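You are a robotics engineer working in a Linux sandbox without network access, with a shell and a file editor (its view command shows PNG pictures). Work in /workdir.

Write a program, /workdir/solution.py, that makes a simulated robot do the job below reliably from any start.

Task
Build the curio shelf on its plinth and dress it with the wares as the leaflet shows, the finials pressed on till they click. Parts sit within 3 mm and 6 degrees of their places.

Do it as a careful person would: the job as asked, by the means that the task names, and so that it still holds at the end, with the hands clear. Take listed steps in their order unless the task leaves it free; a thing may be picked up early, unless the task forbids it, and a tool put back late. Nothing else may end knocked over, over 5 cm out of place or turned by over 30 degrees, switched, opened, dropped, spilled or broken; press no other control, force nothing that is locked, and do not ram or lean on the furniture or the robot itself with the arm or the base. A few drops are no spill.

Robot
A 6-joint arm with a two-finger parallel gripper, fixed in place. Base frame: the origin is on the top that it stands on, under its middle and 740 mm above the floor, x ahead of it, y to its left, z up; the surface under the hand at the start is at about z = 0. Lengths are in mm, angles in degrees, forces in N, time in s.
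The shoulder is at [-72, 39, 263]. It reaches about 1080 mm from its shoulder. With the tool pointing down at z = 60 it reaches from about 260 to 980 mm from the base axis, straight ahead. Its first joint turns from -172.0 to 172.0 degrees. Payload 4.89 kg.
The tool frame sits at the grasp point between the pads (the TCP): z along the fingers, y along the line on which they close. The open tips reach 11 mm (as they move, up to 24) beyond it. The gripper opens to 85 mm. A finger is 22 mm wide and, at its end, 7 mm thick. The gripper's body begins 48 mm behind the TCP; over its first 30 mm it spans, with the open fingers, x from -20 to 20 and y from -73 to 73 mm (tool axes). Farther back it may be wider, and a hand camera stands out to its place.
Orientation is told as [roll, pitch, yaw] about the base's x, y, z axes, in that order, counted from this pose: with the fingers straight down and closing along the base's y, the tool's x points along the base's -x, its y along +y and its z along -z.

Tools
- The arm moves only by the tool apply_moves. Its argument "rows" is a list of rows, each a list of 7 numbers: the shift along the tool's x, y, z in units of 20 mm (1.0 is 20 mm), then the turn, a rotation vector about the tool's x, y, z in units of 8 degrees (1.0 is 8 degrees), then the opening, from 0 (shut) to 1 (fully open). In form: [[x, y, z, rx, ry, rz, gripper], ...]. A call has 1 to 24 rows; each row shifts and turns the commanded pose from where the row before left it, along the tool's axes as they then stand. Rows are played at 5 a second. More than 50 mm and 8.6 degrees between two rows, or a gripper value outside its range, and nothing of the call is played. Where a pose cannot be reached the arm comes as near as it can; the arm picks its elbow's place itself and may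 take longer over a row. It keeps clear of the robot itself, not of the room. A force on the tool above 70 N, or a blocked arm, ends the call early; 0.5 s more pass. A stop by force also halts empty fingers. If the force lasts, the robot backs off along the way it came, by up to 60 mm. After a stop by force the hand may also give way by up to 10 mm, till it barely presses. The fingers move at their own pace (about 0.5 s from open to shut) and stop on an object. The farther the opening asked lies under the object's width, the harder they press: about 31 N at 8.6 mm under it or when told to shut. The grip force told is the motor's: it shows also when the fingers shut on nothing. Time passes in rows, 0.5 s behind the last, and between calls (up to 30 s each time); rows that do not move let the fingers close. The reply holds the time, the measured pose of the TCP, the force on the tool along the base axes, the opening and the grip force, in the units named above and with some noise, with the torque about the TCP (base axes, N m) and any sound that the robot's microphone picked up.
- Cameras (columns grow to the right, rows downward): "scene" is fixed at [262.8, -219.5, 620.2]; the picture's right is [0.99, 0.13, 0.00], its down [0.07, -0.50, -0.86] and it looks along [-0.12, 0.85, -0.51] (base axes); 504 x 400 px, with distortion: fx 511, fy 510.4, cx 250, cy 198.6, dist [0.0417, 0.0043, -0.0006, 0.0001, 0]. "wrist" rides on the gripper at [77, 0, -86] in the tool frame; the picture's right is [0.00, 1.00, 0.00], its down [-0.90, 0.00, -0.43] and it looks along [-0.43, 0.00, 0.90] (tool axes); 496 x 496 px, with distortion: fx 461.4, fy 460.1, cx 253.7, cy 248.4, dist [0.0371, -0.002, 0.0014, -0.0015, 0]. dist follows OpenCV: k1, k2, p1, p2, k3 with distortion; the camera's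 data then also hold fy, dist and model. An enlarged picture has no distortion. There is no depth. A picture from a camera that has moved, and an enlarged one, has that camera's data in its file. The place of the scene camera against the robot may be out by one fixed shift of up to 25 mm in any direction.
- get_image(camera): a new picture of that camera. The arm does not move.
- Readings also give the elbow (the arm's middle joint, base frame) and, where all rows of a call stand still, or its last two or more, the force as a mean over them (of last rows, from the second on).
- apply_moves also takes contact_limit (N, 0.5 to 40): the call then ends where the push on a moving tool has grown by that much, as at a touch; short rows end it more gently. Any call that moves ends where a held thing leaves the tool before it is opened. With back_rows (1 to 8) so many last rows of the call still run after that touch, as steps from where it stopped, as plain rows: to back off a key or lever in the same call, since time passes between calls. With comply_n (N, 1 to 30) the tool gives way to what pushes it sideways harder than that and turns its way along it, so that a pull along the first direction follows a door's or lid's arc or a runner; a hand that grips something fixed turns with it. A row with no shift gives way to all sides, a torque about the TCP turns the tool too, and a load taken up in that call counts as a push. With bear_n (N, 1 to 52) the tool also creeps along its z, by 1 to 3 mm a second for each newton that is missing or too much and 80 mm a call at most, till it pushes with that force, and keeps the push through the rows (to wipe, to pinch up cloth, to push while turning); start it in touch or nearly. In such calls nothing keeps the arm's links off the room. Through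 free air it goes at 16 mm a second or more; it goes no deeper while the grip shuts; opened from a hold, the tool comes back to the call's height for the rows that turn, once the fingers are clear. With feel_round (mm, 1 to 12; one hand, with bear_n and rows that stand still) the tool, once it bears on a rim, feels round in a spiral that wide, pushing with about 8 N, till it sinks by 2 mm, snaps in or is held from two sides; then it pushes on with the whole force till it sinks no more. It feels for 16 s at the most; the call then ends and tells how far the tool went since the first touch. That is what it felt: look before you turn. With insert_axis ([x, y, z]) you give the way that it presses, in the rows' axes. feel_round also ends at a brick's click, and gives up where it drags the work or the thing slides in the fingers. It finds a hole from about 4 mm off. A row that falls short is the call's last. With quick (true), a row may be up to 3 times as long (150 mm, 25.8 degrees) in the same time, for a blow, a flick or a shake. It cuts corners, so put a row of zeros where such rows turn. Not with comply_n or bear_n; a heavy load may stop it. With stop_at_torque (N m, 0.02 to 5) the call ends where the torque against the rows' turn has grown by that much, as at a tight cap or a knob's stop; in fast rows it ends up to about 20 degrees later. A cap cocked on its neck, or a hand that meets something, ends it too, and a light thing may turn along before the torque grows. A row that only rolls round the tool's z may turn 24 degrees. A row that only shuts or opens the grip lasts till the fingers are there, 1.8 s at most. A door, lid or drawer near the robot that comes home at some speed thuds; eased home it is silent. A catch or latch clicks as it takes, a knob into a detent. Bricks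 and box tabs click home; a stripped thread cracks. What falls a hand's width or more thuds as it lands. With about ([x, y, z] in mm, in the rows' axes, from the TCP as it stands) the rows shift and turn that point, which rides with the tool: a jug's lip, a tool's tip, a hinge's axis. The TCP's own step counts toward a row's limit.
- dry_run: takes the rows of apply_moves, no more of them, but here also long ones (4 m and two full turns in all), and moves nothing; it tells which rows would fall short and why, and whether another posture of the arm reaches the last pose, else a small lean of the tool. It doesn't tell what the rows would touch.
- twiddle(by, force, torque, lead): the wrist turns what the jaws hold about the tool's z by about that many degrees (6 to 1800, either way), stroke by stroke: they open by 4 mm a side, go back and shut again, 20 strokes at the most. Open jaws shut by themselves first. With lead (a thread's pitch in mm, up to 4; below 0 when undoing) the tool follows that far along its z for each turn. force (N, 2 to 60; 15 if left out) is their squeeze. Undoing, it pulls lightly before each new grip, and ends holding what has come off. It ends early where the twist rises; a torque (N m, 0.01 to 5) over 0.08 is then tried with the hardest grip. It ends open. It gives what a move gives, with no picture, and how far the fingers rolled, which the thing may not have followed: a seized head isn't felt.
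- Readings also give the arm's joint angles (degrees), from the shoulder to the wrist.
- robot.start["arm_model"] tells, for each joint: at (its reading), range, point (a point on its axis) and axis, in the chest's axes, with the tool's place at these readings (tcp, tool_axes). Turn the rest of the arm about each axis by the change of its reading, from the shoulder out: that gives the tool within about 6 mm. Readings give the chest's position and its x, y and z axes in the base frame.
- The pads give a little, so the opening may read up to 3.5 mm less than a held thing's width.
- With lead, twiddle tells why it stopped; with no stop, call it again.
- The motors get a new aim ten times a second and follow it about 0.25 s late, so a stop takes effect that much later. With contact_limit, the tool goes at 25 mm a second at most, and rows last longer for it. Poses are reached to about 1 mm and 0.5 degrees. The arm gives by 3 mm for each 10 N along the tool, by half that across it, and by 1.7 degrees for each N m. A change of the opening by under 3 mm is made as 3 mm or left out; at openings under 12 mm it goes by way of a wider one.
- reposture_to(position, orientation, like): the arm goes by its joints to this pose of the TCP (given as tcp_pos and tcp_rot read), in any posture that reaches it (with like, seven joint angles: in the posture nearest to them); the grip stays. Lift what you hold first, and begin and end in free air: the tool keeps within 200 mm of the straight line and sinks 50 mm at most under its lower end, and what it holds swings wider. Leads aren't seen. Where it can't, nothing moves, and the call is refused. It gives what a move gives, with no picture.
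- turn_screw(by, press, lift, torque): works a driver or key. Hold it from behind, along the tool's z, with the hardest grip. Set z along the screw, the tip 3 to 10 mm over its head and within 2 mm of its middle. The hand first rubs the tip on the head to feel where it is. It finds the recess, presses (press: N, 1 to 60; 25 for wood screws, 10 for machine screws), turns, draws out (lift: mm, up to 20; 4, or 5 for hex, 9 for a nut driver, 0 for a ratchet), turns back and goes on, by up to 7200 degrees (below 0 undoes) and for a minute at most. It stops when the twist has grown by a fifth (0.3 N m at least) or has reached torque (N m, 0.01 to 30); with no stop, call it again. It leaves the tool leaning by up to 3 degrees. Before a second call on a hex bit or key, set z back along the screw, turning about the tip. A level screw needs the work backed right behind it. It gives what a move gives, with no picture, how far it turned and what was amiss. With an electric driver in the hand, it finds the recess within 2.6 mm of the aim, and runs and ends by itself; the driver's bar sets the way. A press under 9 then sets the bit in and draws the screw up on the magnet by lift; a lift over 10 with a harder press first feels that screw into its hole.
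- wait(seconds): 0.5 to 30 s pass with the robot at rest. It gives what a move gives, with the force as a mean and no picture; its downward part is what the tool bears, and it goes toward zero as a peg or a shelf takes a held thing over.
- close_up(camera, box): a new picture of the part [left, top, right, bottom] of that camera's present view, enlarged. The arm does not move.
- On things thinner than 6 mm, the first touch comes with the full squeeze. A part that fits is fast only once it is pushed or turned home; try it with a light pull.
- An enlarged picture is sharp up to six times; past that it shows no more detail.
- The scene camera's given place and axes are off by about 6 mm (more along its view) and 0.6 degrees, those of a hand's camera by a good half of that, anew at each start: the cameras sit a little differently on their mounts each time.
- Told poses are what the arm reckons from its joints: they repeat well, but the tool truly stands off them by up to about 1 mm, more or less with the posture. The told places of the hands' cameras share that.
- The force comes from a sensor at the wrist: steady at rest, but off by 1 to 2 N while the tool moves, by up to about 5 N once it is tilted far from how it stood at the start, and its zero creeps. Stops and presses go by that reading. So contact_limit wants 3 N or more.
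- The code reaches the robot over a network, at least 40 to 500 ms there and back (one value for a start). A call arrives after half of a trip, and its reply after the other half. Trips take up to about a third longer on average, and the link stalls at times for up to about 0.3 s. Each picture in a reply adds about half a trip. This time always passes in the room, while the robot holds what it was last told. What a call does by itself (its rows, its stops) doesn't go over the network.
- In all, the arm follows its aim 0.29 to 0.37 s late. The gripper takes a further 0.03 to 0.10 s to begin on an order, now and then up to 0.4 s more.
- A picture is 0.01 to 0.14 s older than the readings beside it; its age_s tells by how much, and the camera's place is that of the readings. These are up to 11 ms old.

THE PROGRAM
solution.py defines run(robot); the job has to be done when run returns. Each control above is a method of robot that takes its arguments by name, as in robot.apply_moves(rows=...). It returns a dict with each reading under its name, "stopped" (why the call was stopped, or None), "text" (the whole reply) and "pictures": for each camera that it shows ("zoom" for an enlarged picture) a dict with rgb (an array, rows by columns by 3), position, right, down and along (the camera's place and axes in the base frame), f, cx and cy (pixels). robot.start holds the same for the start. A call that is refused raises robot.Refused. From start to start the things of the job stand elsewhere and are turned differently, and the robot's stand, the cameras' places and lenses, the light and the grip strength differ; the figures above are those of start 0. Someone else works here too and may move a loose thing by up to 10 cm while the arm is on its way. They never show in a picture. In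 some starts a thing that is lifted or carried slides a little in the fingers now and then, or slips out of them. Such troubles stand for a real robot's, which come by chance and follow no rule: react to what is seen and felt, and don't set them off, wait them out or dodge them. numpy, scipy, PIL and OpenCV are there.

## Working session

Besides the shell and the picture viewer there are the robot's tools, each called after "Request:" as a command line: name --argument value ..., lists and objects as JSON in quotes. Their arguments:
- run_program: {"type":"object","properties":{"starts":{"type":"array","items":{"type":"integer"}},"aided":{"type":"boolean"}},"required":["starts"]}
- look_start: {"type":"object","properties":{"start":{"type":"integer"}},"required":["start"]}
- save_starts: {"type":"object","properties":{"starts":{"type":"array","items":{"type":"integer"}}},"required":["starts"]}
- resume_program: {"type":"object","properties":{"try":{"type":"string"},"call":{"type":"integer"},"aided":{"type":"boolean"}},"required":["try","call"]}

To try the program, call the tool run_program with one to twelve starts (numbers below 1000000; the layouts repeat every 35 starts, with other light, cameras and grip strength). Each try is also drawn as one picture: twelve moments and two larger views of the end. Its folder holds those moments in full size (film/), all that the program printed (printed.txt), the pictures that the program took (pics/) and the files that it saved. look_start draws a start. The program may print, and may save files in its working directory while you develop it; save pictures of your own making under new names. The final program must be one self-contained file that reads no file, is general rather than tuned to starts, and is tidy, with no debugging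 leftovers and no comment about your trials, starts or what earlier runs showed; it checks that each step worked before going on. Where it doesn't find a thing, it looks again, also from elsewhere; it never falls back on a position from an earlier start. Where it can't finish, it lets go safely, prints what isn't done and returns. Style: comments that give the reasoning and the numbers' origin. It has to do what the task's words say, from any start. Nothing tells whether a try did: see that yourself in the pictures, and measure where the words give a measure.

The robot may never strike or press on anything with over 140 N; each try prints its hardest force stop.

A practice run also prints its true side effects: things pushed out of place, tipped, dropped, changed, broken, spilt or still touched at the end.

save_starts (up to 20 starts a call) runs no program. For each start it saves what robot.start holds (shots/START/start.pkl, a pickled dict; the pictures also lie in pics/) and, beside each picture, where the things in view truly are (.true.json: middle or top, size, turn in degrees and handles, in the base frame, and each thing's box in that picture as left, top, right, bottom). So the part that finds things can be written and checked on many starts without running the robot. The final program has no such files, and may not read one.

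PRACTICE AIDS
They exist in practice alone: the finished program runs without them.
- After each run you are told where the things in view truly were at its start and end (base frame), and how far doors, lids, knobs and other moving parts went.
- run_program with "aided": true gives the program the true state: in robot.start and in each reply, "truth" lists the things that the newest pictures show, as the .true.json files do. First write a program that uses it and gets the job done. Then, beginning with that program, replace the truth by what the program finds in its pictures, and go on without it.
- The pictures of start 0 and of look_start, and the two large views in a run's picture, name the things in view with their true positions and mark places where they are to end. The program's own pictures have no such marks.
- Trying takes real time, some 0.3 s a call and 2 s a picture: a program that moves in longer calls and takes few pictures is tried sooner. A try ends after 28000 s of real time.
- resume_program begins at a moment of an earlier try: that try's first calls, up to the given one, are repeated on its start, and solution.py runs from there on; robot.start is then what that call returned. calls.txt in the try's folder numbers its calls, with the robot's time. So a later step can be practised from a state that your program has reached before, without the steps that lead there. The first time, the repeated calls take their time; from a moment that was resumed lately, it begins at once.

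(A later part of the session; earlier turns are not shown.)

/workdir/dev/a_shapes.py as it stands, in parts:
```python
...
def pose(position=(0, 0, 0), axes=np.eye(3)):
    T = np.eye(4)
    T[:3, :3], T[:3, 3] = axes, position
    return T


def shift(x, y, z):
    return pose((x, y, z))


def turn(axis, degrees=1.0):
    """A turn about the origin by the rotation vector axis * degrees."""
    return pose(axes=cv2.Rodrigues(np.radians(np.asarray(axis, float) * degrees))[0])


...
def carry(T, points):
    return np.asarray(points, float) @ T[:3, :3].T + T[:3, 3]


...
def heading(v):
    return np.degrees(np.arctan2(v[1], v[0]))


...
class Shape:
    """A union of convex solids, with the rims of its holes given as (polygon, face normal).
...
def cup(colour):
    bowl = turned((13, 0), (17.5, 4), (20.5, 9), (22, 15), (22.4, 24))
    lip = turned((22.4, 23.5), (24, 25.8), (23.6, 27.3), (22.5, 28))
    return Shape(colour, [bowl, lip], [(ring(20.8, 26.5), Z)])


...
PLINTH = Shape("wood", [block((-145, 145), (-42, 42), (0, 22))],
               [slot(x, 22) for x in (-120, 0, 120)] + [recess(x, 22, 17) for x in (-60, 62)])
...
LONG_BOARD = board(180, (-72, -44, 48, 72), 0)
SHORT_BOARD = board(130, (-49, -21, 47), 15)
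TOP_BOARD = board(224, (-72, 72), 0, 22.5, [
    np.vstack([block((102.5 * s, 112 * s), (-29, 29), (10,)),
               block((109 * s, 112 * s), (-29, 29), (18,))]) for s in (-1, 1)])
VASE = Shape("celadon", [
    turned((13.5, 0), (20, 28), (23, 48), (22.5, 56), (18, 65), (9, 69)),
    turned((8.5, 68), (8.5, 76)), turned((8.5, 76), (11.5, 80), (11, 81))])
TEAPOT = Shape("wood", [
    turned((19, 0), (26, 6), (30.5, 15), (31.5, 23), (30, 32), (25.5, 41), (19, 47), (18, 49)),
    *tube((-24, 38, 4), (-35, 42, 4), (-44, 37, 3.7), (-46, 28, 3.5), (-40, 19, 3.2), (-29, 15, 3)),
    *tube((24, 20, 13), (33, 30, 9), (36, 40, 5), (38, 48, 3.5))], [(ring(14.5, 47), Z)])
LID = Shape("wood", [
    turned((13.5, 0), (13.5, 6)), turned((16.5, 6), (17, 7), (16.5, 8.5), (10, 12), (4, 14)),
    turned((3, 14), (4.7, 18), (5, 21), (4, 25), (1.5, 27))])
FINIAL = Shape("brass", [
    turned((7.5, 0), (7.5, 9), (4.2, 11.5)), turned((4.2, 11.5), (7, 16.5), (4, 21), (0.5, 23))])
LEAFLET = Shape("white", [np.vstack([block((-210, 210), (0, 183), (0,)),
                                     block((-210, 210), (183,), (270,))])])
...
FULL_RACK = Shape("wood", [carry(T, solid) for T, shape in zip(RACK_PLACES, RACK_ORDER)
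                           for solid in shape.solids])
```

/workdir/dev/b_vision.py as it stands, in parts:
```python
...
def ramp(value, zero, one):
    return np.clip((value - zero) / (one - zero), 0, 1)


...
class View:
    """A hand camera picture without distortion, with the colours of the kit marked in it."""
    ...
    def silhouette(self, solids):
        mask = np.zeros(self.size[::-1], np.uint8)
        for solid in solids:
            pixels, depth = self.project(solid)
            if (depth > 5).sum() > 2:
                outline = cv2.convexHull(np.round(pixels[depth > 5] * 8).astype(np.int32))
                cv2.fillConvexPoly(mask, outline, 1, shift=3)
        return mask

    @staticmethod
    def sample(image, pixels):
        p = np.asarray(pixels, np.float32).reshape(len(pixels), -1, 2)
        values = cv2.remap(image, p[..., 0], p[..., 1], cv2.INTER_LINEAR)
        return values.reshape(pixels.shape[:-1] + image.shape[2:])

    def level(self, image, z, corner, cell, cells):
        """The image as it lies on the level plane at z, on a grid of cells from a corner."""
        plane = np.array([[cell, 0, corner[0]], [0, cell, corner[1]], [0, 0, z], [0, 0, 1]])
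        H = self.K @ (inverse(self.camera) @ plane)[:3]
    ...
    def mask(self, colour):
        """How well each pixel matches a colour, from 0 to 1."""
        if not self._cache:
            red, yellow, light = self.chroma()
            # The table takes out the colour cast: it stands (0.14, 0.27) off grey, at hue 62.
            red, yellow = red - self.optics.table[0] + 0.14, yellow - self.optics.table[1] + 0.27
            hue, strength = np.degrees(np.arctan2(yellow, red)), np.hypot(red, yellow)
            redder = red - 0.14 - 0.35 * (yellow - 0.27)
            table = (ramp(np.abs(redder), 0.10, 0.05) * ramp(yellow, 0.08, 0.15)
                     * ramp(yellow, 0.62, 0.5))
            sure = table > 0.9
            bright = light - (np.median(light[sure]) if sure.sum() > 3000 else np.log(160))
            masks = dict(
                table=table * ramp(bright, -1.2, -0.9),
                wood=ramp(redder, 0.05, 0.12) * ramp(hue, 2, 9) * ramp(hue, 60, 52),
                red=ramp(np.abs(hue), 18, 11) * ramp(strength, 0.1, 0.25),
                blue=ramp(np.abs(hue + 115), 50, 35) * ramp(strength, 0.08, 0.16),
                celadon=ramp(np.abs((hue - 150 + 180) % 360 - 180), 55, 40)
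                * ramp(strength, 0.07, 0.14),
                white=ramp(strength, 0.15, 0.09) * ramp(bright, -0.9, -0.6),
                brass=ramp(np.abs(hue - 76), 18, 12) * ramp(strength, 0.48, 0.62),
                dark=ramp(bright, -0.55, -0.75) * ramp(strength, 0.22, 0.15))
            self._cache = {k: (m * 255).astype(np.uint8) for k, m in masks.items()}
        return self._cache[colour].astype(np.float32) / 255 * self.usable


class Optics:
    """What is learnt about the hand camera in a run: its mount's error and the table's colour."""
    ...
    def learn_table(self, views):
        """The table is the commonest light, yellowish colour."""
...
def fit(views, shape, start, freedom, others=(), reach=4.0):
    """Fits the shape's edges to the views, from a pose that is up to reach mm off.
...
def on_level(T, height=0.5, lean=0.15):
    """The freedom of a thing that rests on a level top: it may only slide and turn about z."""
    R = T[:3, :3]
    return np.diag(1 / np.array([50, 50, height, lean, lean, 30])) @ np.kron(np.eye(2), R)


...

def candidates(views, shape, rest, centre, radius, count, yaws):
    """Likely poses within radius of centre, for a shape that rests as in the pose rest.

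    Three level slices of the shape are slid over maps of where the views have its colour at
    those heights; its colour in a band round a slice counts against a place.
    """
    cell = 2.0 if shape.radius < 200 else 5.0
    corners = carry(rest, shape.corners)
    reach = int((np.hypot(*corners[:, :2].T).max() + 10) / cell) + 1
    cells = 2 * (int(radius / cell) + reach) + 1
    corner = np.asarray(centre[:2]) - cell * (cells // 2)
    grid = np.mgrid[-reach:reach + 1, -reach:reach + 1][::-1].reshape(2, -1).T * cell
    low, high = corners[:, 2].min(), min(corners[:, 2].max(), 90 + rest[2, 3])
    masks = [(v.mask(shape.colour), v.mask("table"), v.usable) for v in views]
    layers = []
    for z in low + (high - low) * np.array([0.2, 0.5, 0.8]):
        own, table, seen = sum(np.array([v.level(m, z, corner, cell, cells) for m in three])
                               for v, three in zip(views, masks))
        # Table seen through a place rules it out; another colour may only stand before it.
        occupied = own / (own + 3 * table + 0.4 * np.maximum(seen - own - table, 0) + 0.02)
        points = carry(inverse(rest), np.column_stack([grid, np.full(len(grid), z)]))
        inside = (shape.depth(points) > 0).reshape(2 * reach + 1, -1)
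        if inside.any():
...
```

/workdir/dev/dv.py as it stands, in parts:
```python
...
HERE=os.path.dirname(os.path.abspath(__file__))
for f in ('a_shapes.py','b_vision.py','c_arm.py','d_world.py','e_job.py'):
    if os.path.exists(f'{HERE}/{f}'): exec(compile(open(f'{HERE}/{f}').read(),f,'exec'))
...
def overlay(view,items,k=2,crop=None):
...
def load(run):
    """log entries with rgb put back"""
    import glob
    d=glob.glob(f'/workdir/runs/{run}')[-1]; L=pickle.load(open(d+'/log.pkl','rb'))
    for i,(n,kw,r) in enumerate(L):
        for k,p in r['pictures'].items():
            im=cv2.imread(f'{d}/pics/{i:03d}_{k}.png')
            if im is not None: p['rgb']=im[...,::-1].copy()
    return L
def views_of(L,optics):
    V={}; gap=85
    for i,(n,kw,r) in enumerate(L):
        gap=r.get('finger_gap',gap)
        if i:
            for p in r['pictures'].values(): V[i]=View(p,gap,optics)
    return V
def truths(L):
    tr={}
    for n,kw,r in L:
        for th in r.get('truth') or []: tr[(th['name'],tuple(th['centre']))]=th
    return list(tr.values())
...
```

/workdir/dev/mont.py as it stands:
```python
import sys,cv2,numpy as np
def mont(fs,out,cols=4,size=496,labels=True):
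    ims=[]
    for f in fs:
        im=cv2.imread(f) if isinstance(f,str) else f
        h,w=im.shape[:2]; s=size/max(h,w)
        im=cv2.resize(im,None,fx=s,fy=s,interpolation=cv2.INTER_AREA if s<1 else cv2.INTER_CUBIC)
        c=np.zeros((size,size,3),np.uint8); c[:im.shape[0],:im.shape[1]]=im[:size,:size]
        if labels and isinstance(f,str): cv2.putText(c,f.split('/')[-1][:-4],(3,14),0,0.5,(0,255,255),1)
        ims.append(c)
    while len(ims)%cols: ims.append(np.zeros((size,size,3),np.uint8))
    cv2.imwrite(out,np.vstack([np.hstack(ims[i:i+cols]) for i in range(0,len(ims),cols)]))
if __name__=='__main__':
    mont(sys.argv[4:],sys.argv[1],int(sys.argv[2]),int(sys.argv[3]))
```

Request:
run_program --starts '[0,1,2,6]' --aided true

```text
start 0: the program ran to its end; ended at 26 s after 22 calls; force stops 0; side effects: none; picture: runs/009_start0/film.png
truly, at the start (base frame, mm): shelf plinth middle [241.0, 595.0, 11.0], turned 47.0 degrees; medium upright middle [-28.0, 507.0, 48.0], turned 56.0 degrees; medium upright middle [8.0, 560.0, 48.0], turned 56.0 degrees; tallest upright middle [-64.0, 454.0, 73.0], turned 56.0 degrees; short upright middle [26.0, 587.0, 38.0], turned 56.0 degrees; tall upright middle [-46.0, 480.0, 63.0], turned 56.0 degrees; short upright middle [-10.0, 533.0, 38.0], turned 56.0 degrees; long shelf board middle [415.0, 858.0, 5.0], turned -127.0 degrees; short shelf board middle [263.0, 869.0, 5.0], turned 47.0 degrees; top shelf board middle [108.0, 731.0, 9.0], turned 46.0 degrees; show cup middle [-202.0, 488.0, 14.0], turned -48.0 degrees; show cup middle [-120.0, 569.0, 14.0], turned -108.0 degrees; show cup middle [127.0, 413.0, 14.0], turned 82.0 degrees; bud vase middle [344.0, 562.0, 40.0],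 turned 63.0 degrees; show teapot middle [522.0, 726.0, 25.0], turned -107.0 degrees; show teapot lid middle [479.0, 804.0, 14.0], turned -39.0 degrees
truly, at the end (base frame, mm): shelf plinth middle [241.0, 595.0, 11.0], turned 47.0 degrees; medium upright middle [-28.0, 507.0, 48.0], turned 56.0 degrees; medium upright middle [8.0, 560.0, 48.0], turned 56.0 degrees; tallest upright middle [-64.0, 454.0, 73.0], turned 56.0 degrees; short upright middle [26.0, 587.0, 38.0], turned 56.0 degrees; tall upright middle [-46.0, 480.0, 63.0], turned 56.0 degrees; short upright middle [-10.0, 533.0, 38.0], turned 56.0 degrees; long shelf board middle [415.0, 858.0, 5.0], turned -127.0 degrees; short shelf board middle [263.0, 869.0, 5.0], turned 47.0 degrees; top shelf board middle [108.0, 731.0, 9.0], turned 46.0 degrees; show cup middle [-202.0, 488.0, 14.0], turned -48.0 degrees; show cup middle [-120.0, 569.0, 14.0], turned -108.0 degrees; show cup middle [127.0, 413.0, 14.0], turned 82.0 degrees; bud vase middle [344.0, 562.0, 40.0], turned 63.0 degrees; show teapot middle [522.0, 726.0, 25.0], turned -107.0 degrees; show teapot lid middle [479.0, 804.0, 14.0], turned -39.0 degrees
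calls 23 real 11 cpu 1

start 1: the program ran to its end; ended at 31 s after 22 calls; force stops 0; side effects: none; picture: runs/009_start1/film.png
truly, at the start (base frame, mm): shelf plinth middle [64.0, -612.0, 11.0], turned 173.0 degrees; medium upright middle [416.0, -305.0, 48.0], turned -103.0 degrees; medium upright middle [402.0, -368.0, 48.0], turned -103.0 degrees; tallest upright middle [430.0, -243.0, 73.0], turned -103.0 degrees; short upright middle [395.0, -399.0, 38.0], turned -103.0 degrees; tall upright middle [423.0, -274.0, 63.0], turned -103.0 degrees; short upright middle [409.0, -336.0, 38.0], turned -103.0 degrees; long shelf board middle [383.0, -828.0, 5.0], turned -86.0 degrees; short shelf board middle [518.0, -882.0, 5.0], turned -32.0 degrees; top shelf board middle [417.0, -596.0, 9.0], turned -97.0 degrees; show cup middle [251.0, -465.0, 14.0], turned -96.0 degrees; show cup middle [269.0, -363.0, 14.0], turned 163.0 degrees; show cup middle [34.0, -464.0, 14.0], turned -30.0 degrees; bud vase middle [303.0, -248.0, 40.0], turned 119.0 degrees; show teapot middle [231.0, -784.0, 25.0], turned 157.0 degrees; show teapot lid middle [307.0, -695.0, 14.0], turned 132.0 degrees
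truly, at the end (base frame, mm): shelf plinth middle [64.0, -612.0, 11.0], turned 173.0 degrees; medium upright middle [416.0, -305.0, 48.0], turned -103.0 degrees; medium upright middle [402.0, -368.0, 48.0], turned -103.0 degrees; tallest upright middle [430.0, -243.0, 73.0], turned -103.0 degrees; short upright middle [395.0, -399.0, 38.0], turned -103.0 degrees; tall upright middle [423.0, -274.0, 63.0], turned -103.0 degrees; short upright middle [409.0, -336.0, 38.0], turned -103.0 degrees; long shelf board middle [383.0, -828.0, 5.0], turned -86.0 degrees; short shelf board middle [518.0, -882.0, 5.0], turned -32.0 degrees; top shelf board middle [417.0, -596.0, 9.0], turned -97.0 degrees; show cup middle [251.0, -465.0, 14.0], turned -96.0 degrees; show cup middle [269.0, -363.0, 14.0], turned 163.0 degrees; show cup middle [34.0, -464.0, 14.0], turned -30.0 degrees; bud vase middle [303.0, -248.0, 40.0], turned 119.0 degrees; show teapot middle [231.0, -784.0, 25.0], turned 157.0 degrees; show teapot lid middle [307.0, -695.0, 14.0], turned 132.0 degrees
calls 23 real 12 cpu 1

start 2: the program ran to its end; ended at 21 s after 22 calls; force stops 0; side effects: none; picture: runs/009_start2/film.png
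truly, at the start (base frame, mm): shelf plinth middle [131.0, -632.0, 11.0], turned 167.0 degrees; medium upright middle [358.0, -271.0, 48.0], turned -97.0 degrees; medium upright middle [350.0, -334.0, 48.0], turned -97.0 degrees; tallest upright middle [366.0, -207.0, 73.0], turned -97.0 degrees; short upright middle [346.0, -366.0, 38.0], turned -97.0 degrees; tall upright middle [362.0, -239.0, 63.0], turned -97.0 degrees; short upright middle [354.0, -303.0, 38.0], turned -97.0 degrees; long shelf board middle [354.0, -831.0, 5.0], turned -89.0 degrees; short shelf board middle [450.0, -800.0, 5.0], turned -90.0 degrees; top shelf board middle [370.0, -594.0, 9.0], turned -73.0 degrees; show cup middle [162.0, -505.0, 14.0], turned 49.0 degrees; show cup middle [159.0, -368.0, 14.0], turned -140.0 degrees; show cup middle [253.0, -367.0, 14.0], turned 28.0 degrees; bud vase middle [207.0, -284.0, 40.0], turned 124.0 degrees; show teapot middle [204.0, -842.0, 25.0], turned -139.0 degrees; show teapot lid middle [258.0, -932.0, 14.0], turned 13.0 degrees
truly, at the end (base frame, mm): shelf plinth middle [131.0, -632.0, 11.0], turned 167.0 degrees; medium upright middle [358.0, -271.0, 48.0], turned -97.0 degrees; medium upright middle [350.0, -334.0, 48.0], turned -97.0 degrees; tallest upright middle [366.0, -207.0, 73.0], turned -97.0 degrees; short upright middle [346.0, -366.0, 38.0], turned -97.0 degrees; tall upright middle [362.0, -239.0, 63.0], turned -97.0 degrees; short upright middle [354.0, -303.0, 38.0], turned -97.0 degrees; long shelf board middle [354.0, -831.0, 5.0], turned -89.0 degrees; short shelf board middle [450.0, -800.0, 5.0], turned -90.0 degrees; top shelf board middle [370.0, -594.0, 9.0], turned -73.0 degrees; show cup middle [162.0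, -505.0, 14.0], turned 49.0 degrees; show cup middle [159.0, -368.0, 14.0], turned -140.0 degrees; show cup middle [253.0, -367.0, 14.0], turned 28.0 degrees; bud vase middle [207.0, -284.0, 40.0], turned 124.0 degrees; show teapot middle [204.0, -842.0, 25.0], turned -139.0 degrees; show teapot lid middle [258.0, -932.0, 14.0], turned 13.0 degrees
calls 23 real 10 cpu 1

start 6: the program ran to its end; ended at 28 s after 22 calls; force stops 0; side effects: none; picture: runs/009_start6/film.png
truly, at the start (base frame, mm): shelf plinth middle [143.0, -651.0, 11.0], turned 159.0 degrees; medium upright middle [375.0, -301.0, 48.0], turned -102.0 degrees; medium upright middle [361.0, -364.0, 48.0], turned -102.0 degrees; tallest upright middle [388.0, -239.0, 73.0], turned -102.0 degrees; short upright middle [355.0, -395.0, 38.0], turned -102.0 degrees; tall upright middle [381.0, -270.0, 63.0], turned -102.0 degrees; short upright middle [368.0, -332.0, 38.0], turned -102.0 degrees; long shelf board middle [347.0, -853.0, 5.0], turned -85.0 degrees; short shelf board middle [556.0, -830.0, 5.0], turned -16.0 degrees; top shelf board middle [385.0, -562.0, 9.0], turned -92.0 degrees; show cup middle [263.0, -403.0, 14.0], turned 15.0 degrees; show cup middle [265.0, -499.0, 14.0], turned 31.0 degrees; bud vase middle [206.0, -292.0, 40.0], turned 122.0 degrees; show teapot middle [232.0, -812.0, 25.0], turned -168.0 degrees; show teapot lid middle [177.0, -523.0, 14.0], turned 99.0 degrees; brass finial middle [169.0, -976.0, 8.0], turned 158.0 degrees
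truly, at the end (base frame, mm): shelf plinth middle [143.0, -651.0, 11.0], turned 159.0 degrees; medium upright middle [361.0, -364.0, 48.0], turned -102.0 degrees; short upright middle [355.0, -395.0, 38.0], turned -102.0 degrees; long shelf board middle [347.0, -853.0, 5.0], turned -85.0 degrees; short shelf board middle [556.0, -830.0, 5.0], turned -16.0 degrees; top shelf board middle [385.0, -562.0, 9.0], turned -92.0 degrees; show cup middle [97.0, -456.0, 14.0], turned -33.0 degrees; show cup middle [263.0, -403.0, 14.0], turned 15.0 degrees; show cup middle [265.0, -499.0, 14.0], turned 31.0 degrees; bud vase middle [206.0, -292.0, 40.0], turned 122.0 degrees; show teapot middle [232.0, -812.0, 25.0], turned -168.0 degrees; show teapot lid middle [177.0, -523.0, 14.0], turned 99.0 degrees
calls 23 real 11 cpu 1
```

```bash
cd /workdir/dev; cat > t6.py <<'E'
from dv import *
run=sys.argv[1]
L=load(run); op=Optics(); V=list(views_of(L,op).values())[1:]; op.learn_table(V)
mont([v.rgb[...,::-1] for v in V],'../v/a.png',5,380)
tr=truths(L)
c=np.mean([t['centre'] for t in tr],0)
for name,shape,rest,yaws,n in (('plinth',PLINTH,np.eye(4),range(0,180,4),3),('top shelf',TOP_BOARD,np.eye(4),range(0,180,5),5),('long shelf',LONG_BOARD,np.eye(4),range(0,180,5),6),('short shelf',SHORT_BOARD,np.eye(4),range(0,180,6),6),
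      ('upright',FULL_RACK,np.eye(4),range(0,360,5),3),('teapot',TEAPOT,np.eye(4),range(0,360,15),4),('lid',LID,np.eye(4),[0],4),('vase',VASE,np.eye(4),[0],2),('cup',cup('red'),np.eye(4),[0],3),('cup',cup('white'),np.eye(4),[0],3),('cup',cup('blue'),np.eye(4),[0],2),
      ('finial',FINIAL,shift(0,0,7.5)@turn(Y,90)@shift(0,0,-11),range(0,360,30),4)):
    t=time.time(); C=candidates(V,shape,rest,c,650,n,yaws); print(name,shape.colour,'%.1fs'%(time.time()-t))
    for T in C:
        f=fit(V,shape,T,on_level(T,1.5,.3),(),6.0)
        m=carry(f.pose,shape.middle); near=min(tr,key=lambda t:np.linalg.norm(t['centre'][:2]-m[:2]))
        print('   ',m.round(),'yaw %.0f'%heading(f.pose[:3,0]),'sup %.2f fill %.2f seen %d'%f[1:],near['name'],(m-near['centre']).round(),near['yaw'])
E
python3 t6.py 009_start2
```

```text
[ WARN:0@0.495] global loadsave.cpp:275 findDecoder imread_('/workdir/runs/009_start2/pics/006_wrist.png'): can't open/read file: check file path/integrity
[ WARN:0@0.495] global loadsave.cpp:275 findDecoder imread_('/workdir/runs/009_start2/pics/008_wrist.png'): can't open/read file: check file path/integrity
[ WARN:0@0.495] global loadsave.cpp:275 findDecoder imread_('/workdir/runs/009_start2/pics/010_wrist.png'): can't open/read file: check file path/integrity
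[ WARN:0@0.495] global loadsave.cpp:275 findDecoder imread_('/workdir/runs/009_start2/pics/012_wrist.png'): can't open/read file: check file path/integrity
[ WARN:0@0.522] global loadsave.cpp:275 findDecoder imread_('/workdir/runs/009_start2/pics/020_wrist.png'): can't open/read file: check file path/integrity
[ WARN:0@0.522] global loadsave.cpp:275 findDecoder imread_('/workdir/runs/009_start2/pics/022_wrist.png'): can't open/read file: check file path/integrity
Traceback (most recent call last):
  File "/workdir/dev/t6.py", line 3, in <module>
    L=load(run); op=Optics(); V=list(views_of(L,op).values())[1:]; op.learn_table(V)
                                     ~~~~~~~~^^^^^^
  File "/workdir/dev/dv.py", line 39, in views_of
    for p in r['pictures'].values(): V[i]=View(p,gap,optics)
                                          ~~~~^^^^^^^^^^^^^^
  File "b_vision.py", line 40, in __init__
    rgb = np.asarray(picture["rgb"], np.float32)
                     ~~~~~~~^^^^^^^
KeyError: 'rgb'
```

View /workdir/v/a.png

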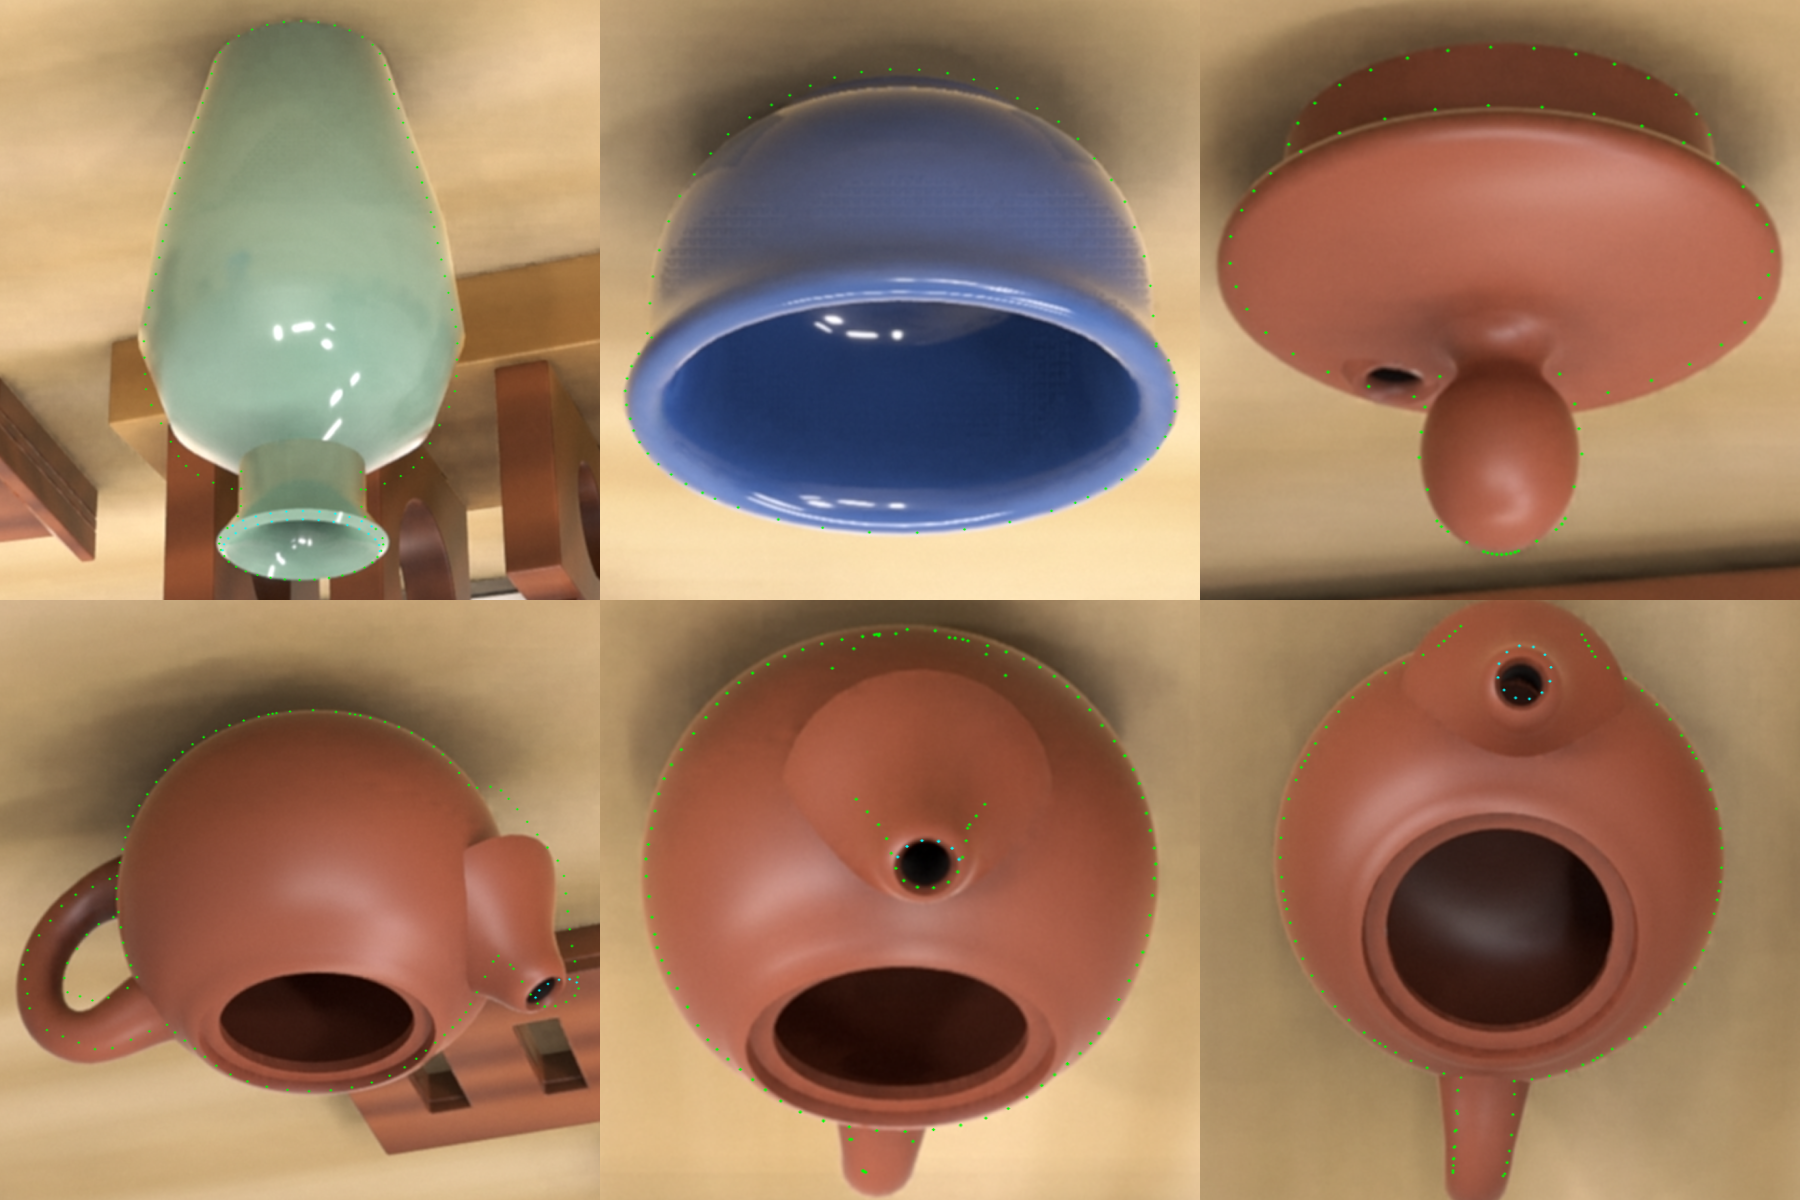

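```bash
cd /workdir; ls runs/009_start2/pics | grep png | tr '\n' ' '; cat runs/009_start2/calls.txt | tr '\n' ';'
```

```text
000_scene.png 000_wrist.png 001_wrist.png 004_wrist.png 007_wrist.png 009_wrist.png 011_wrist.png 014_wrist.png 016_wrist.png 018_wrist.png 021_wrist.png 023_wrist.png 025_wrist.png 1 0.1 s get_image;2 1.2 s apply_moves;3 3.9 s apply_moves;4 4.0 s get_image;5 6.1 s apply_moves;6 6.2 s get_image;7 8.3 s apply_moves;8 8.4 s get_image;9 10.1 s apply_moves;10 10.2 s get_image;11 11.5 s apply_moves;12 11.7 s get_image;13 13.3 s apply_moves;14 13.4 s get_image;15 14.7 s apply_moves;16 14.9 s get_image;17 16.6 s apply_moves;18 16.7 s get_image;19 18.8 s apply_moves;20 18.9 s get_image;21 21.0 s apply_moves;22 21.2 s get_image;
```

```bash
cd /workdir/dev; python3 - <<'E'
s=open('dv.py').read()
a=s.index("    for i,(n,kw,r) in enumerate(L):\n        for k,p in r['pictures'].items():\n            im=")
b=s.index("    return L\n")
s=s[:a]+'''    fs=sorted(glob.glob(d+'/pics/*.png'),key=lambda f:(int(os.path.basename(f).split('_')[0]),f))
    ps=[p for n,kw,r in L for k,p in sorted(r['pictures'].items())]
    if len(fs)!=len(ps): print('pictures',len(fs),len(ps))
    for f,p in zip(fs,ps): p['rgb']=cv2.imread(f)[...,::-1].copy()
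'''+s[b:]
s=s.replace("for p in r['pictures'].values(): V[i]=View(p,gap,optics)","for p in r['pictures'].values():\n                if 'rgb' in p: V[i]=View(p,gap,optics)")
open('dv.py','w').write(s)
E
python3 t6.py 009_start2
```

```text
plinth wood 1.6s
    [ 129. -632.   15.] yaw 167 sup 0.77 fill 1.00 seen 8155 shelf plinth [-2. -0.  4.] 167.0
    [ 375. -571.   11.] yaw 108 sup 0.24 fill 0.55 seen 5181 top shelf board [ 5. 23.  2.] -73.0
    [ 404. -660.   11.] yaw 109 sup 0.26 fill 0.77 seen 3237 top shelf board [ 34. -66.   2.] -73.0
top shelf wood 0.8s
    [ 369. -595.   12.] yaw 108 sup 0.78 fill 0.98 seen 3337 top shelf board [-1. -1.  3.] -73.0
    [ 354. -832.   10.] yaw 91 sup 0.53 fill 0.82 seen 1307 long shelf board [ 0. -1.  5.] -89.0
    [ 383. -639.   12.] yaw 107 sup 0.52 fill 0.92 seen 2856 top shelf board [ 13. -45.   3.] -73.0
    [ 355. -550.   11.] yaw 108 sup 0.42 fill 0.64 seen 4283 top shelf board [-15.  44.   2.] -73.0
    [  92. -646.    9.] yaw 167 sup 0.38 fill 1.00 seen 6315 shelf plinth [-39. -14.  -2.] 167.0
long shelf wood 0.8s
    [ 377. -621.    8.] yaw 107 sup 0.49 fill 1.00 seen 3057 top shelf board [  7. -27.  -1.] -73.0
    [ 354. -832.    6.] yaw 91 sup 0.81 fill 0.99 seen 1175 long shelf board [-0. -1.  1.] -89.0
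    [ 362. -574.    7.] yaw 108 sup 0.56 fill 0.99 seen 3777 top shelf board [-8. 20. -2.] -73.0
    [ 451. -818.    6.] yaw 91 sup 0.43 fill 0.74 seen 1075 short shelf board [  1. -18.   1.] -90.0
    [ 355. -861.    5.] yaw 91 sup 0.59 fill 0.90 seen 1042 long shelf board [  1. -30.   0.] -89.0
    [ 351. -540.    7.] yaw 108 sup 0.34 fill 0.73 seen 4300 top shelf board [-19.  54.  -2.] -73.0
short shelf wood 0.7s
    [ 451. -802.    5.] yaw 91 sup 0.78 fill 0.99 seen 840 short shelf board [ 1. -2.  0.] -90.0
    [ 355. -552.    7.] yaw 108 sup 0.53 fill 0.97 seen 3126 top shelf board [-15.  42.  -2.] -73.0
    [ 385. -645.    7.] yaw 107 sup 0.43 fill 1.00 seen 2384 top shelf board [ 15. -51.  -2.] -73.0
    [ 353. -807.    5.] yaw 91 sup 0.71 fill 0.98 seen 1003 long shelf board [-1. 24.  0.] -89.0
    [ 355. -858.    5.] yaw 91 sup 0.71 fill 1.00 seen 804 long shelf board [  1. -27.   0.] -89.0
    [ 369. -594.    7.] yaw 108 sup 0.46 fill 1.00 seen 2969 top shelf board [-1.  0. -2.] -73.0
upright wood 1.1s
    [ 354. -288.   77.] yaw 83 sup 0.46 fill 0.88 seen 6725 short upright [-0. 15. 39.] -97.0
    [ 346. -351.   78.] yaw -97 sup 0.36 fill 0.67 seen 7727 short upright [-0. 15. 40.] -97.0
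    [ 361. -223.   75.] yaw 85 sup 0.34 fill 0.84 seen 5176 tall upright [-1. 16. 12.] -97.0
teapot wood 0.7s
    [ 394. -660.   24.] yaw -120 sup 0.27 fill 0.98 seen 720 top shelf board [ 24. -66.  15.] -73.0
    [ 338. -510.   24.] yaw -32 sup 0.32 fill 0.93 seen 1108 top shelf board [-32.  84.  15.] -73.0
    [ 448. -754.   24.] yaw 147 sup 0.32 fill 0.97 seen 298 short shelf board [-2. 46. 19.] -90.0
    [ 350. -761.   24.] yaw 144 sup 0.39 fill 0.98 seen 405 long shelf board [-4. 70. 19.] -89.0
lid wood 0.2s
    [ 258. -938.   13.] yaw 1 sup 0.81 fill 1.00 seen 150 show teapot lid [ 0. -6. -1.] 13.0
    [ 530. -785.   13.] yaw 1 sup 0.32 fill 0.93 seen 148 short shelf board [80. 15.  8.] -90.0
    [ 373. -921.   13.] yaw -2 sup 0.32 fill 0.81 seen 147 long shelf board [ 19. -90.   8.] -89.0
    [ 417. -690.   14.] yaw 0 sup 0.37 fill 0.99 seen 231 top shelf board [ 47. -96.   5.] -73.0
vase celadon 0.3s
    [ 205. -285.   41.] yaw 0 sup 0.64 fill 0.96 seen 1470 bud vase [-2. -1.  1.] 124.0
    [273. -84.  40.] yaw -2 sup 0.28 fill 0.90 seen 609 tallest upright [-93. 123. -33.] -97.0
cup red 0.3s
    [ 268. -159.   13.] yaw -2 sup 0.67 fill 0.96 seen 839 tallest upright [-98.  48. -60.] -97.0
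    [ 160. -506.   14.] yaw -7 sup 0.61 fill 0.90 seen 1413 show cup [-2. -1. -0.] 49.0
    [ 266. -156.   13.] yaw 6 sup 0.56 fill 0.96 seen 827 tallest upright [-100.   51.  -60.] -97.0
cup white 0.3s
    [ 157. -369.   17.] yaw -0 sup 0.88 fill 0.98 seen 798 show cup [-2. -1.  3.] -140.0
    [ 766. -624.   14.] yaw -4 sup 0.44 fill 0.99 seen 172 short shelf board [316. 176.   9.] -90.0
    [ 759. -676.   14.] yaw 7 sup 0.49 fill 0.97 seen 168 short shelf board [309. 124.   9.] -90.0
cup blue 0.3s
    [ 250. -368.   14.] yaw 3 sup 0.79 fill 0.92 seen 1094 show cup [-3. -1. -0.] 28.0
    [ 258. -370.   14.] yaw -4 sup 0.31 fill 0.88 seen 1147 show cup [ 5. -3.  0.] 28.0
finial brass 0.3s
    [ 535. -862.    7.] yaw 135 sup 0.89 fill 1.00 seen 89 short shelf board [ 85. -62.   2.] -90.0
    [ 382. -953.    7.] yaw -55 sup 0.90 fill 1.00 seen 91 long shelf board [  28. -122.    2.] -89.0
    [230.  -0.   8.] yaw 5 sup 0.27 fill 0.96 seen 77 tallest upright [-136.  207.  -65.] -97.0
    [ 544. -873.    8.] yaw 117 sup 0.56 fill 0.89 seen 111 short shelf board [ 94. -73.   3.] -90.0
```

View /workdir/v/a.png

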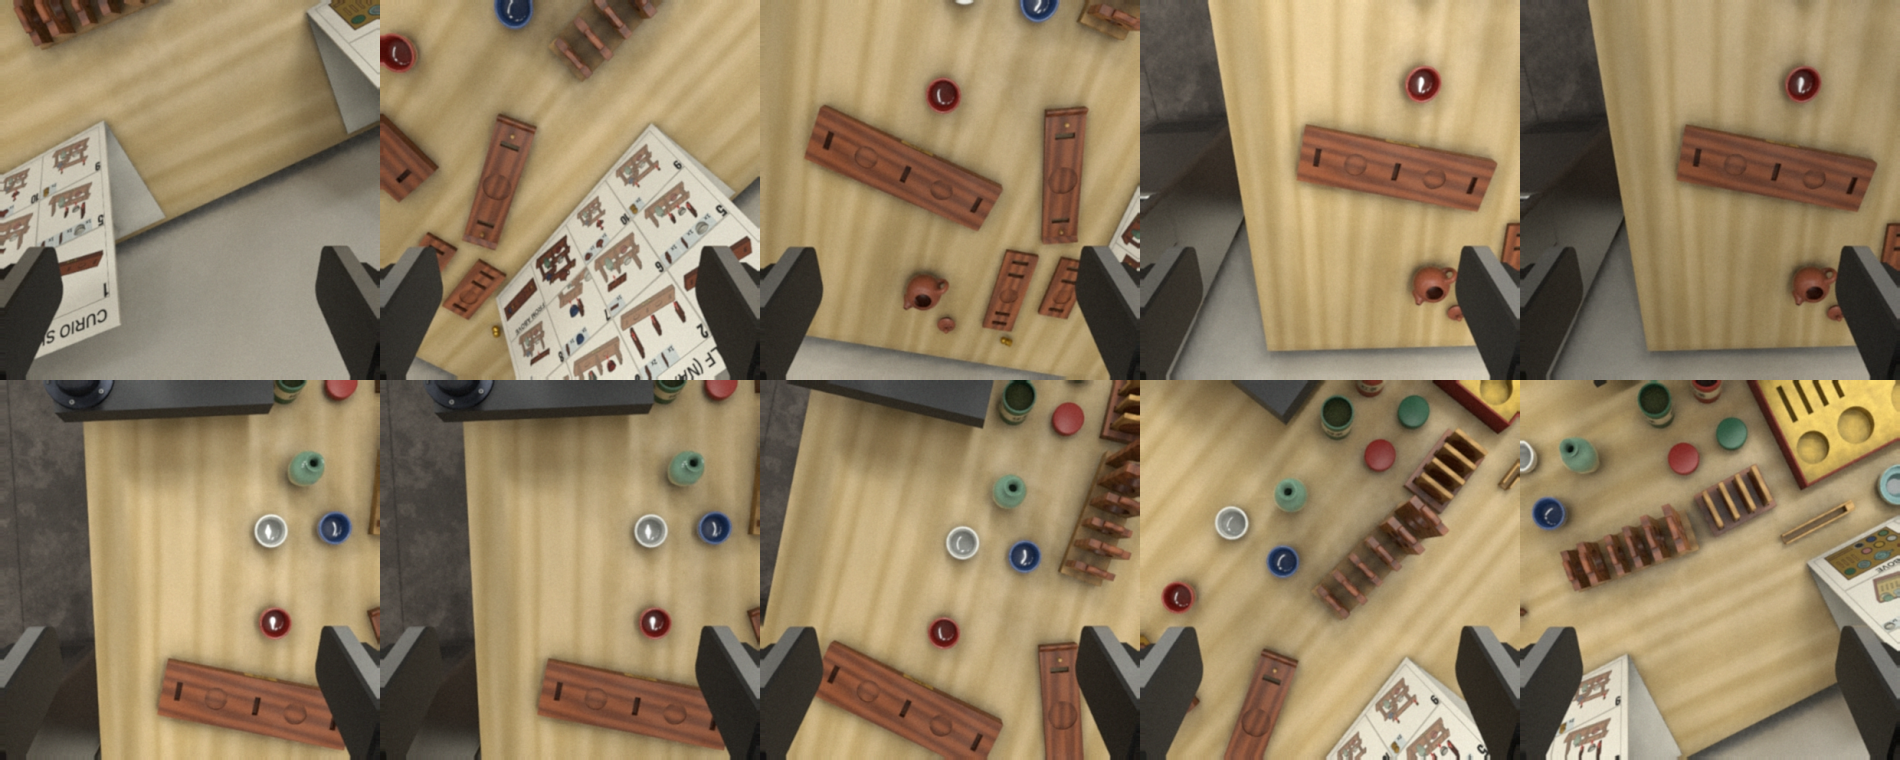

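```bash
cd /workdir/dev; python3 - <<'E'
s=open('b_vision.py').read()
s=s.replace("def candidates(views, shape, rest, centre, radius, count, yaws):","def candidates(views, shape, rest, centre, radius, count, yaws, others):")
s=s.replace('''    masks = [(v.mask(shape.colour), v.mask("table"), v.usable) for v in views]
''','''    masks = [np.array([v.mask(shape.colour), v.mask("table"), v.usable]) * v.apart_from(others)
             for v in views]
''')
s=s.replace('''    @staticmethod
    def sample(''','''    def apart_from(self, things):
        """1 for the pixels that show none of these (shape, pose) pairs, else 0."""
        covered = self.silhouette([carry(T, s) for shape, T in things for s in shape.solids])
        return 1 - cv2.dilate(covered, np.ones((5, 5), np.uint8))

    @staticmethod
    def sample(''')
open('b_vision.py','w').write(s)
E
cat > t7.py <<'E'
from dv import *
ims=[]
for run in sys.argv[1:]:
    L=load(run); op=Optics(); V=list(views_of(L,op).values())[1:]; op.learn_table(V)
    tr=truths(L); c=np.mean([t['centre'] for t in tr],0)
    t=time.time(); C=candidates(V,LEAFLET,np.eye(4),c,800,3,range(0,360,6),[]); print('%.1fs'%(time.time()-t))
    F=[]
    for T in C:
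        f=fit(V,LEAFLET,T,on_level(T,1.5,.3),(),20.0); F.append(f)
        print('   ',T[:2,3],heading(T[:3,0]).round(),f.pose[:3,3].round(),'yaw %.0f'%heading(f.pose[:3,0]),'sup %.2f fill %.2f seen %d'%f[1:])
    f=max(F,key=lambda f:f.support)
    W=sorted(V,key=lambda v:-(v.silhouette([carry(f.pose,LEAFLET.corners)])).sum())[:2]
    for v in W: ims.append(overlay(v,[(LEAFLET,f.pose)],1))
mont(ims,'../v/a.png',4,480)
E
python3 t7.py 009_start2 009_start0 009_start1 009_start6
```

```text
0.4s
    [ 862.75 -392.19] -12.0 [ 896. -348.    0.] yaw 1 sup 0.23 fill 0.95 seen 1162
    [1062.75 -472.19] 66.0 [1055. -477.   -0.] yaw 64 sup 0.09 fill 0.99 seen 504
    [ 907.75 -192.19] 156.0 [ 910. -162.    0.] yaw 169 sup 0.10 fill 0.97 seen 1023
0.4s
    [528.94 -36.5 ] 36.0 [535. -33.   0.] yaw 37 sup 0.13 fill 0.77 seen 1512
    [403.94 133.5 ] -144.0 [397. 128.  -0.] yaw -145 sup 0.12 fill 0.86 seen 1130
    [838.94 408.5 ] 42.0 [840. 418.  -1.] yaw 45 sup 0.28 fill 0.88 seen 1606
0.3s
    [-276.75 -331.38] -90.0 [-296. -346.    2.] yaw -90 sup 0.82 fill 0.71 seen 1621
    [ -51.75 -331.38] 90.0 [-122. -380.   -0.] yaw 74 sup 0.12 fill 0.84 seen 1487
    [1123.25 -331.38] 72.0 [1123. -331.    0.] yaw 72 sup 0.00 fill 1.00 seen 492
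0.4s
    [-276.88 -335.18] -90.0 [-296. -349.    0.] yaw -90 sup 0.74 fill 0.73 seen 1489
    [ -51.88 -335.18] 90.0 [ -82. -336.    0.] yaw 87 sup 0.04 fill 0.66 seen 1610
    [ 938.12 -215.18] 0.0 [ 916. -214.    0.] yaw 1 sup 0.14 fill 0.93 seen 1338/workdir/dev/t7.py:12: RuntimeWarning: overflow encountered in scalar negative
  W=sorted(V,key=lambda v:-(v.silhouette([carry(f.pose,LEAFLET.corners)])).sum())[:2]
```

View /workdir/v/a.png

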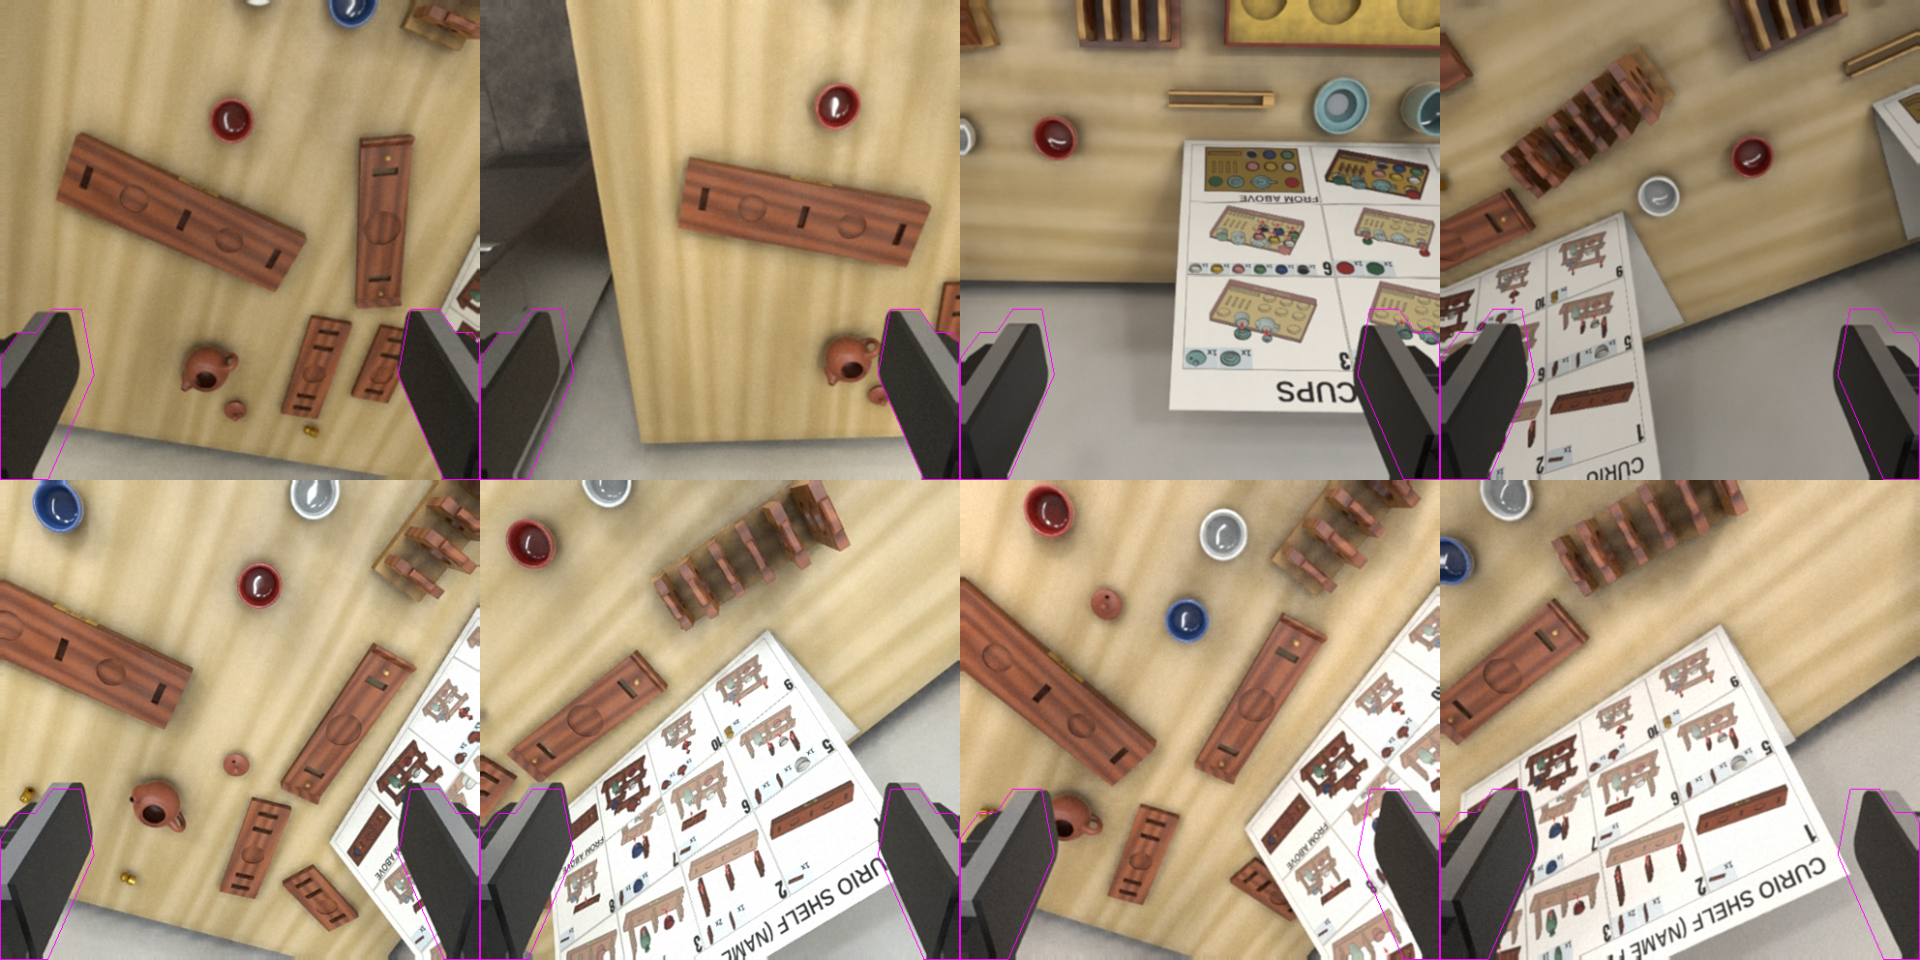

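```bash
cd /workdir/dev; python3 - <<'E'
s=open('b_vision.py').read()
s=s.replace('''                dark=ramp(bright, -0.55, -0.75) * ramp(strength, 0.22, 0.15))
''','''                dark=ramp(bright, -0.55, -0.75) * ramp(strength, 0.22, 0.15))
            # Printed paper is white with marks all over it; walls are white too, but plain.
            marks = ramp(cv2.blur(light, (9, 9)) - light, 0.05, 0.12) * self.usable
            masks["print"] = (ramp(cv2.GaussianBlur(marks, (0, 0), 14), 0.03, 0.07) * (1 - table)
                              * ramp(cv2.GaussianBlur(masks["white"], (0, 0), 14), 0.25, 0.4))
''')
open('b_vision.py','w').write(s)
s=open('a_shapes.py').read()
s=s.replace('''LEAFLET = Shape("white",''','''LEAFLET = Shape("print",''')
open('a_shapes.py','w').write(s)
E
sed -i 's/-(v.silhouette(\[carry(f.pose,LEAFLET.corners)\])).sum())/-int((v.silhouette([carry(f.pose,LEAFLET.corners)])).sum()))/' t7.py; python3 t7.py 009_start2 009_start0 009_start1 009_start6
```

```text
0.5s
    [ 657.75 -577.19] 90.0 [ 675. -583.    2.] yaw 90 sup 0.50 fill 0.89 seen 2702
    [ 787.75 -832.19] 36.0 [ 794. -822.   -0.] yaw 36 sup 0.20 fill 0.76 seen 639
    [ 682.75 -817.19] 0.0 [ 698. -820.    0.] yaw 0 sup 0.18 fill 0.91 seen 1043
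0.5s
    [-41.06 873.5 ] 114.0 [-44. 878.   0.] yaw 114 sup 0.16 fill 0.85 seen 2433
    [-236.06  763.5 ] -60.0 [-233.  780.    0.] yaw -60 sup 0.17 fill 0.87 seen 2090
    [  63.94 1053.5 ] 150.0 [  49. 1062.    0.] yaw 152 sup 0.24 fill 0.91 seen 884
0.5s
    [ 838.25 -746.38] 54.0 [ 844. -738.   -0.] yaw 54 sup 0.18 fill 0.81 seen 704
    [ 653.25 -566.38] 84.0 [ 667. -564.    3.] yaw 88 sup 0.68 fill 0.89 seen 3475
    [ 713.25 -656.38] 120.0 [ 715. -654.    0.] yaw 121 sup 0.24 fill 0.90 seen 1735
0.5s
    [ 648.12 -545.18] 84.0 [ 664. -547.    6.] yaw 85 sup 0.67 fill 0.89 seen 3272
    [ 903.12 -665.18] 66.0 [ 889. -659.   -0.] yaw 69 sup 0.18 fill 0.80 seen 677
    [ 843.12 -770.18] 54.0 [ 838. -779.    0.] yaw 51 sup 0.24 fill 0.85 seen 631
```

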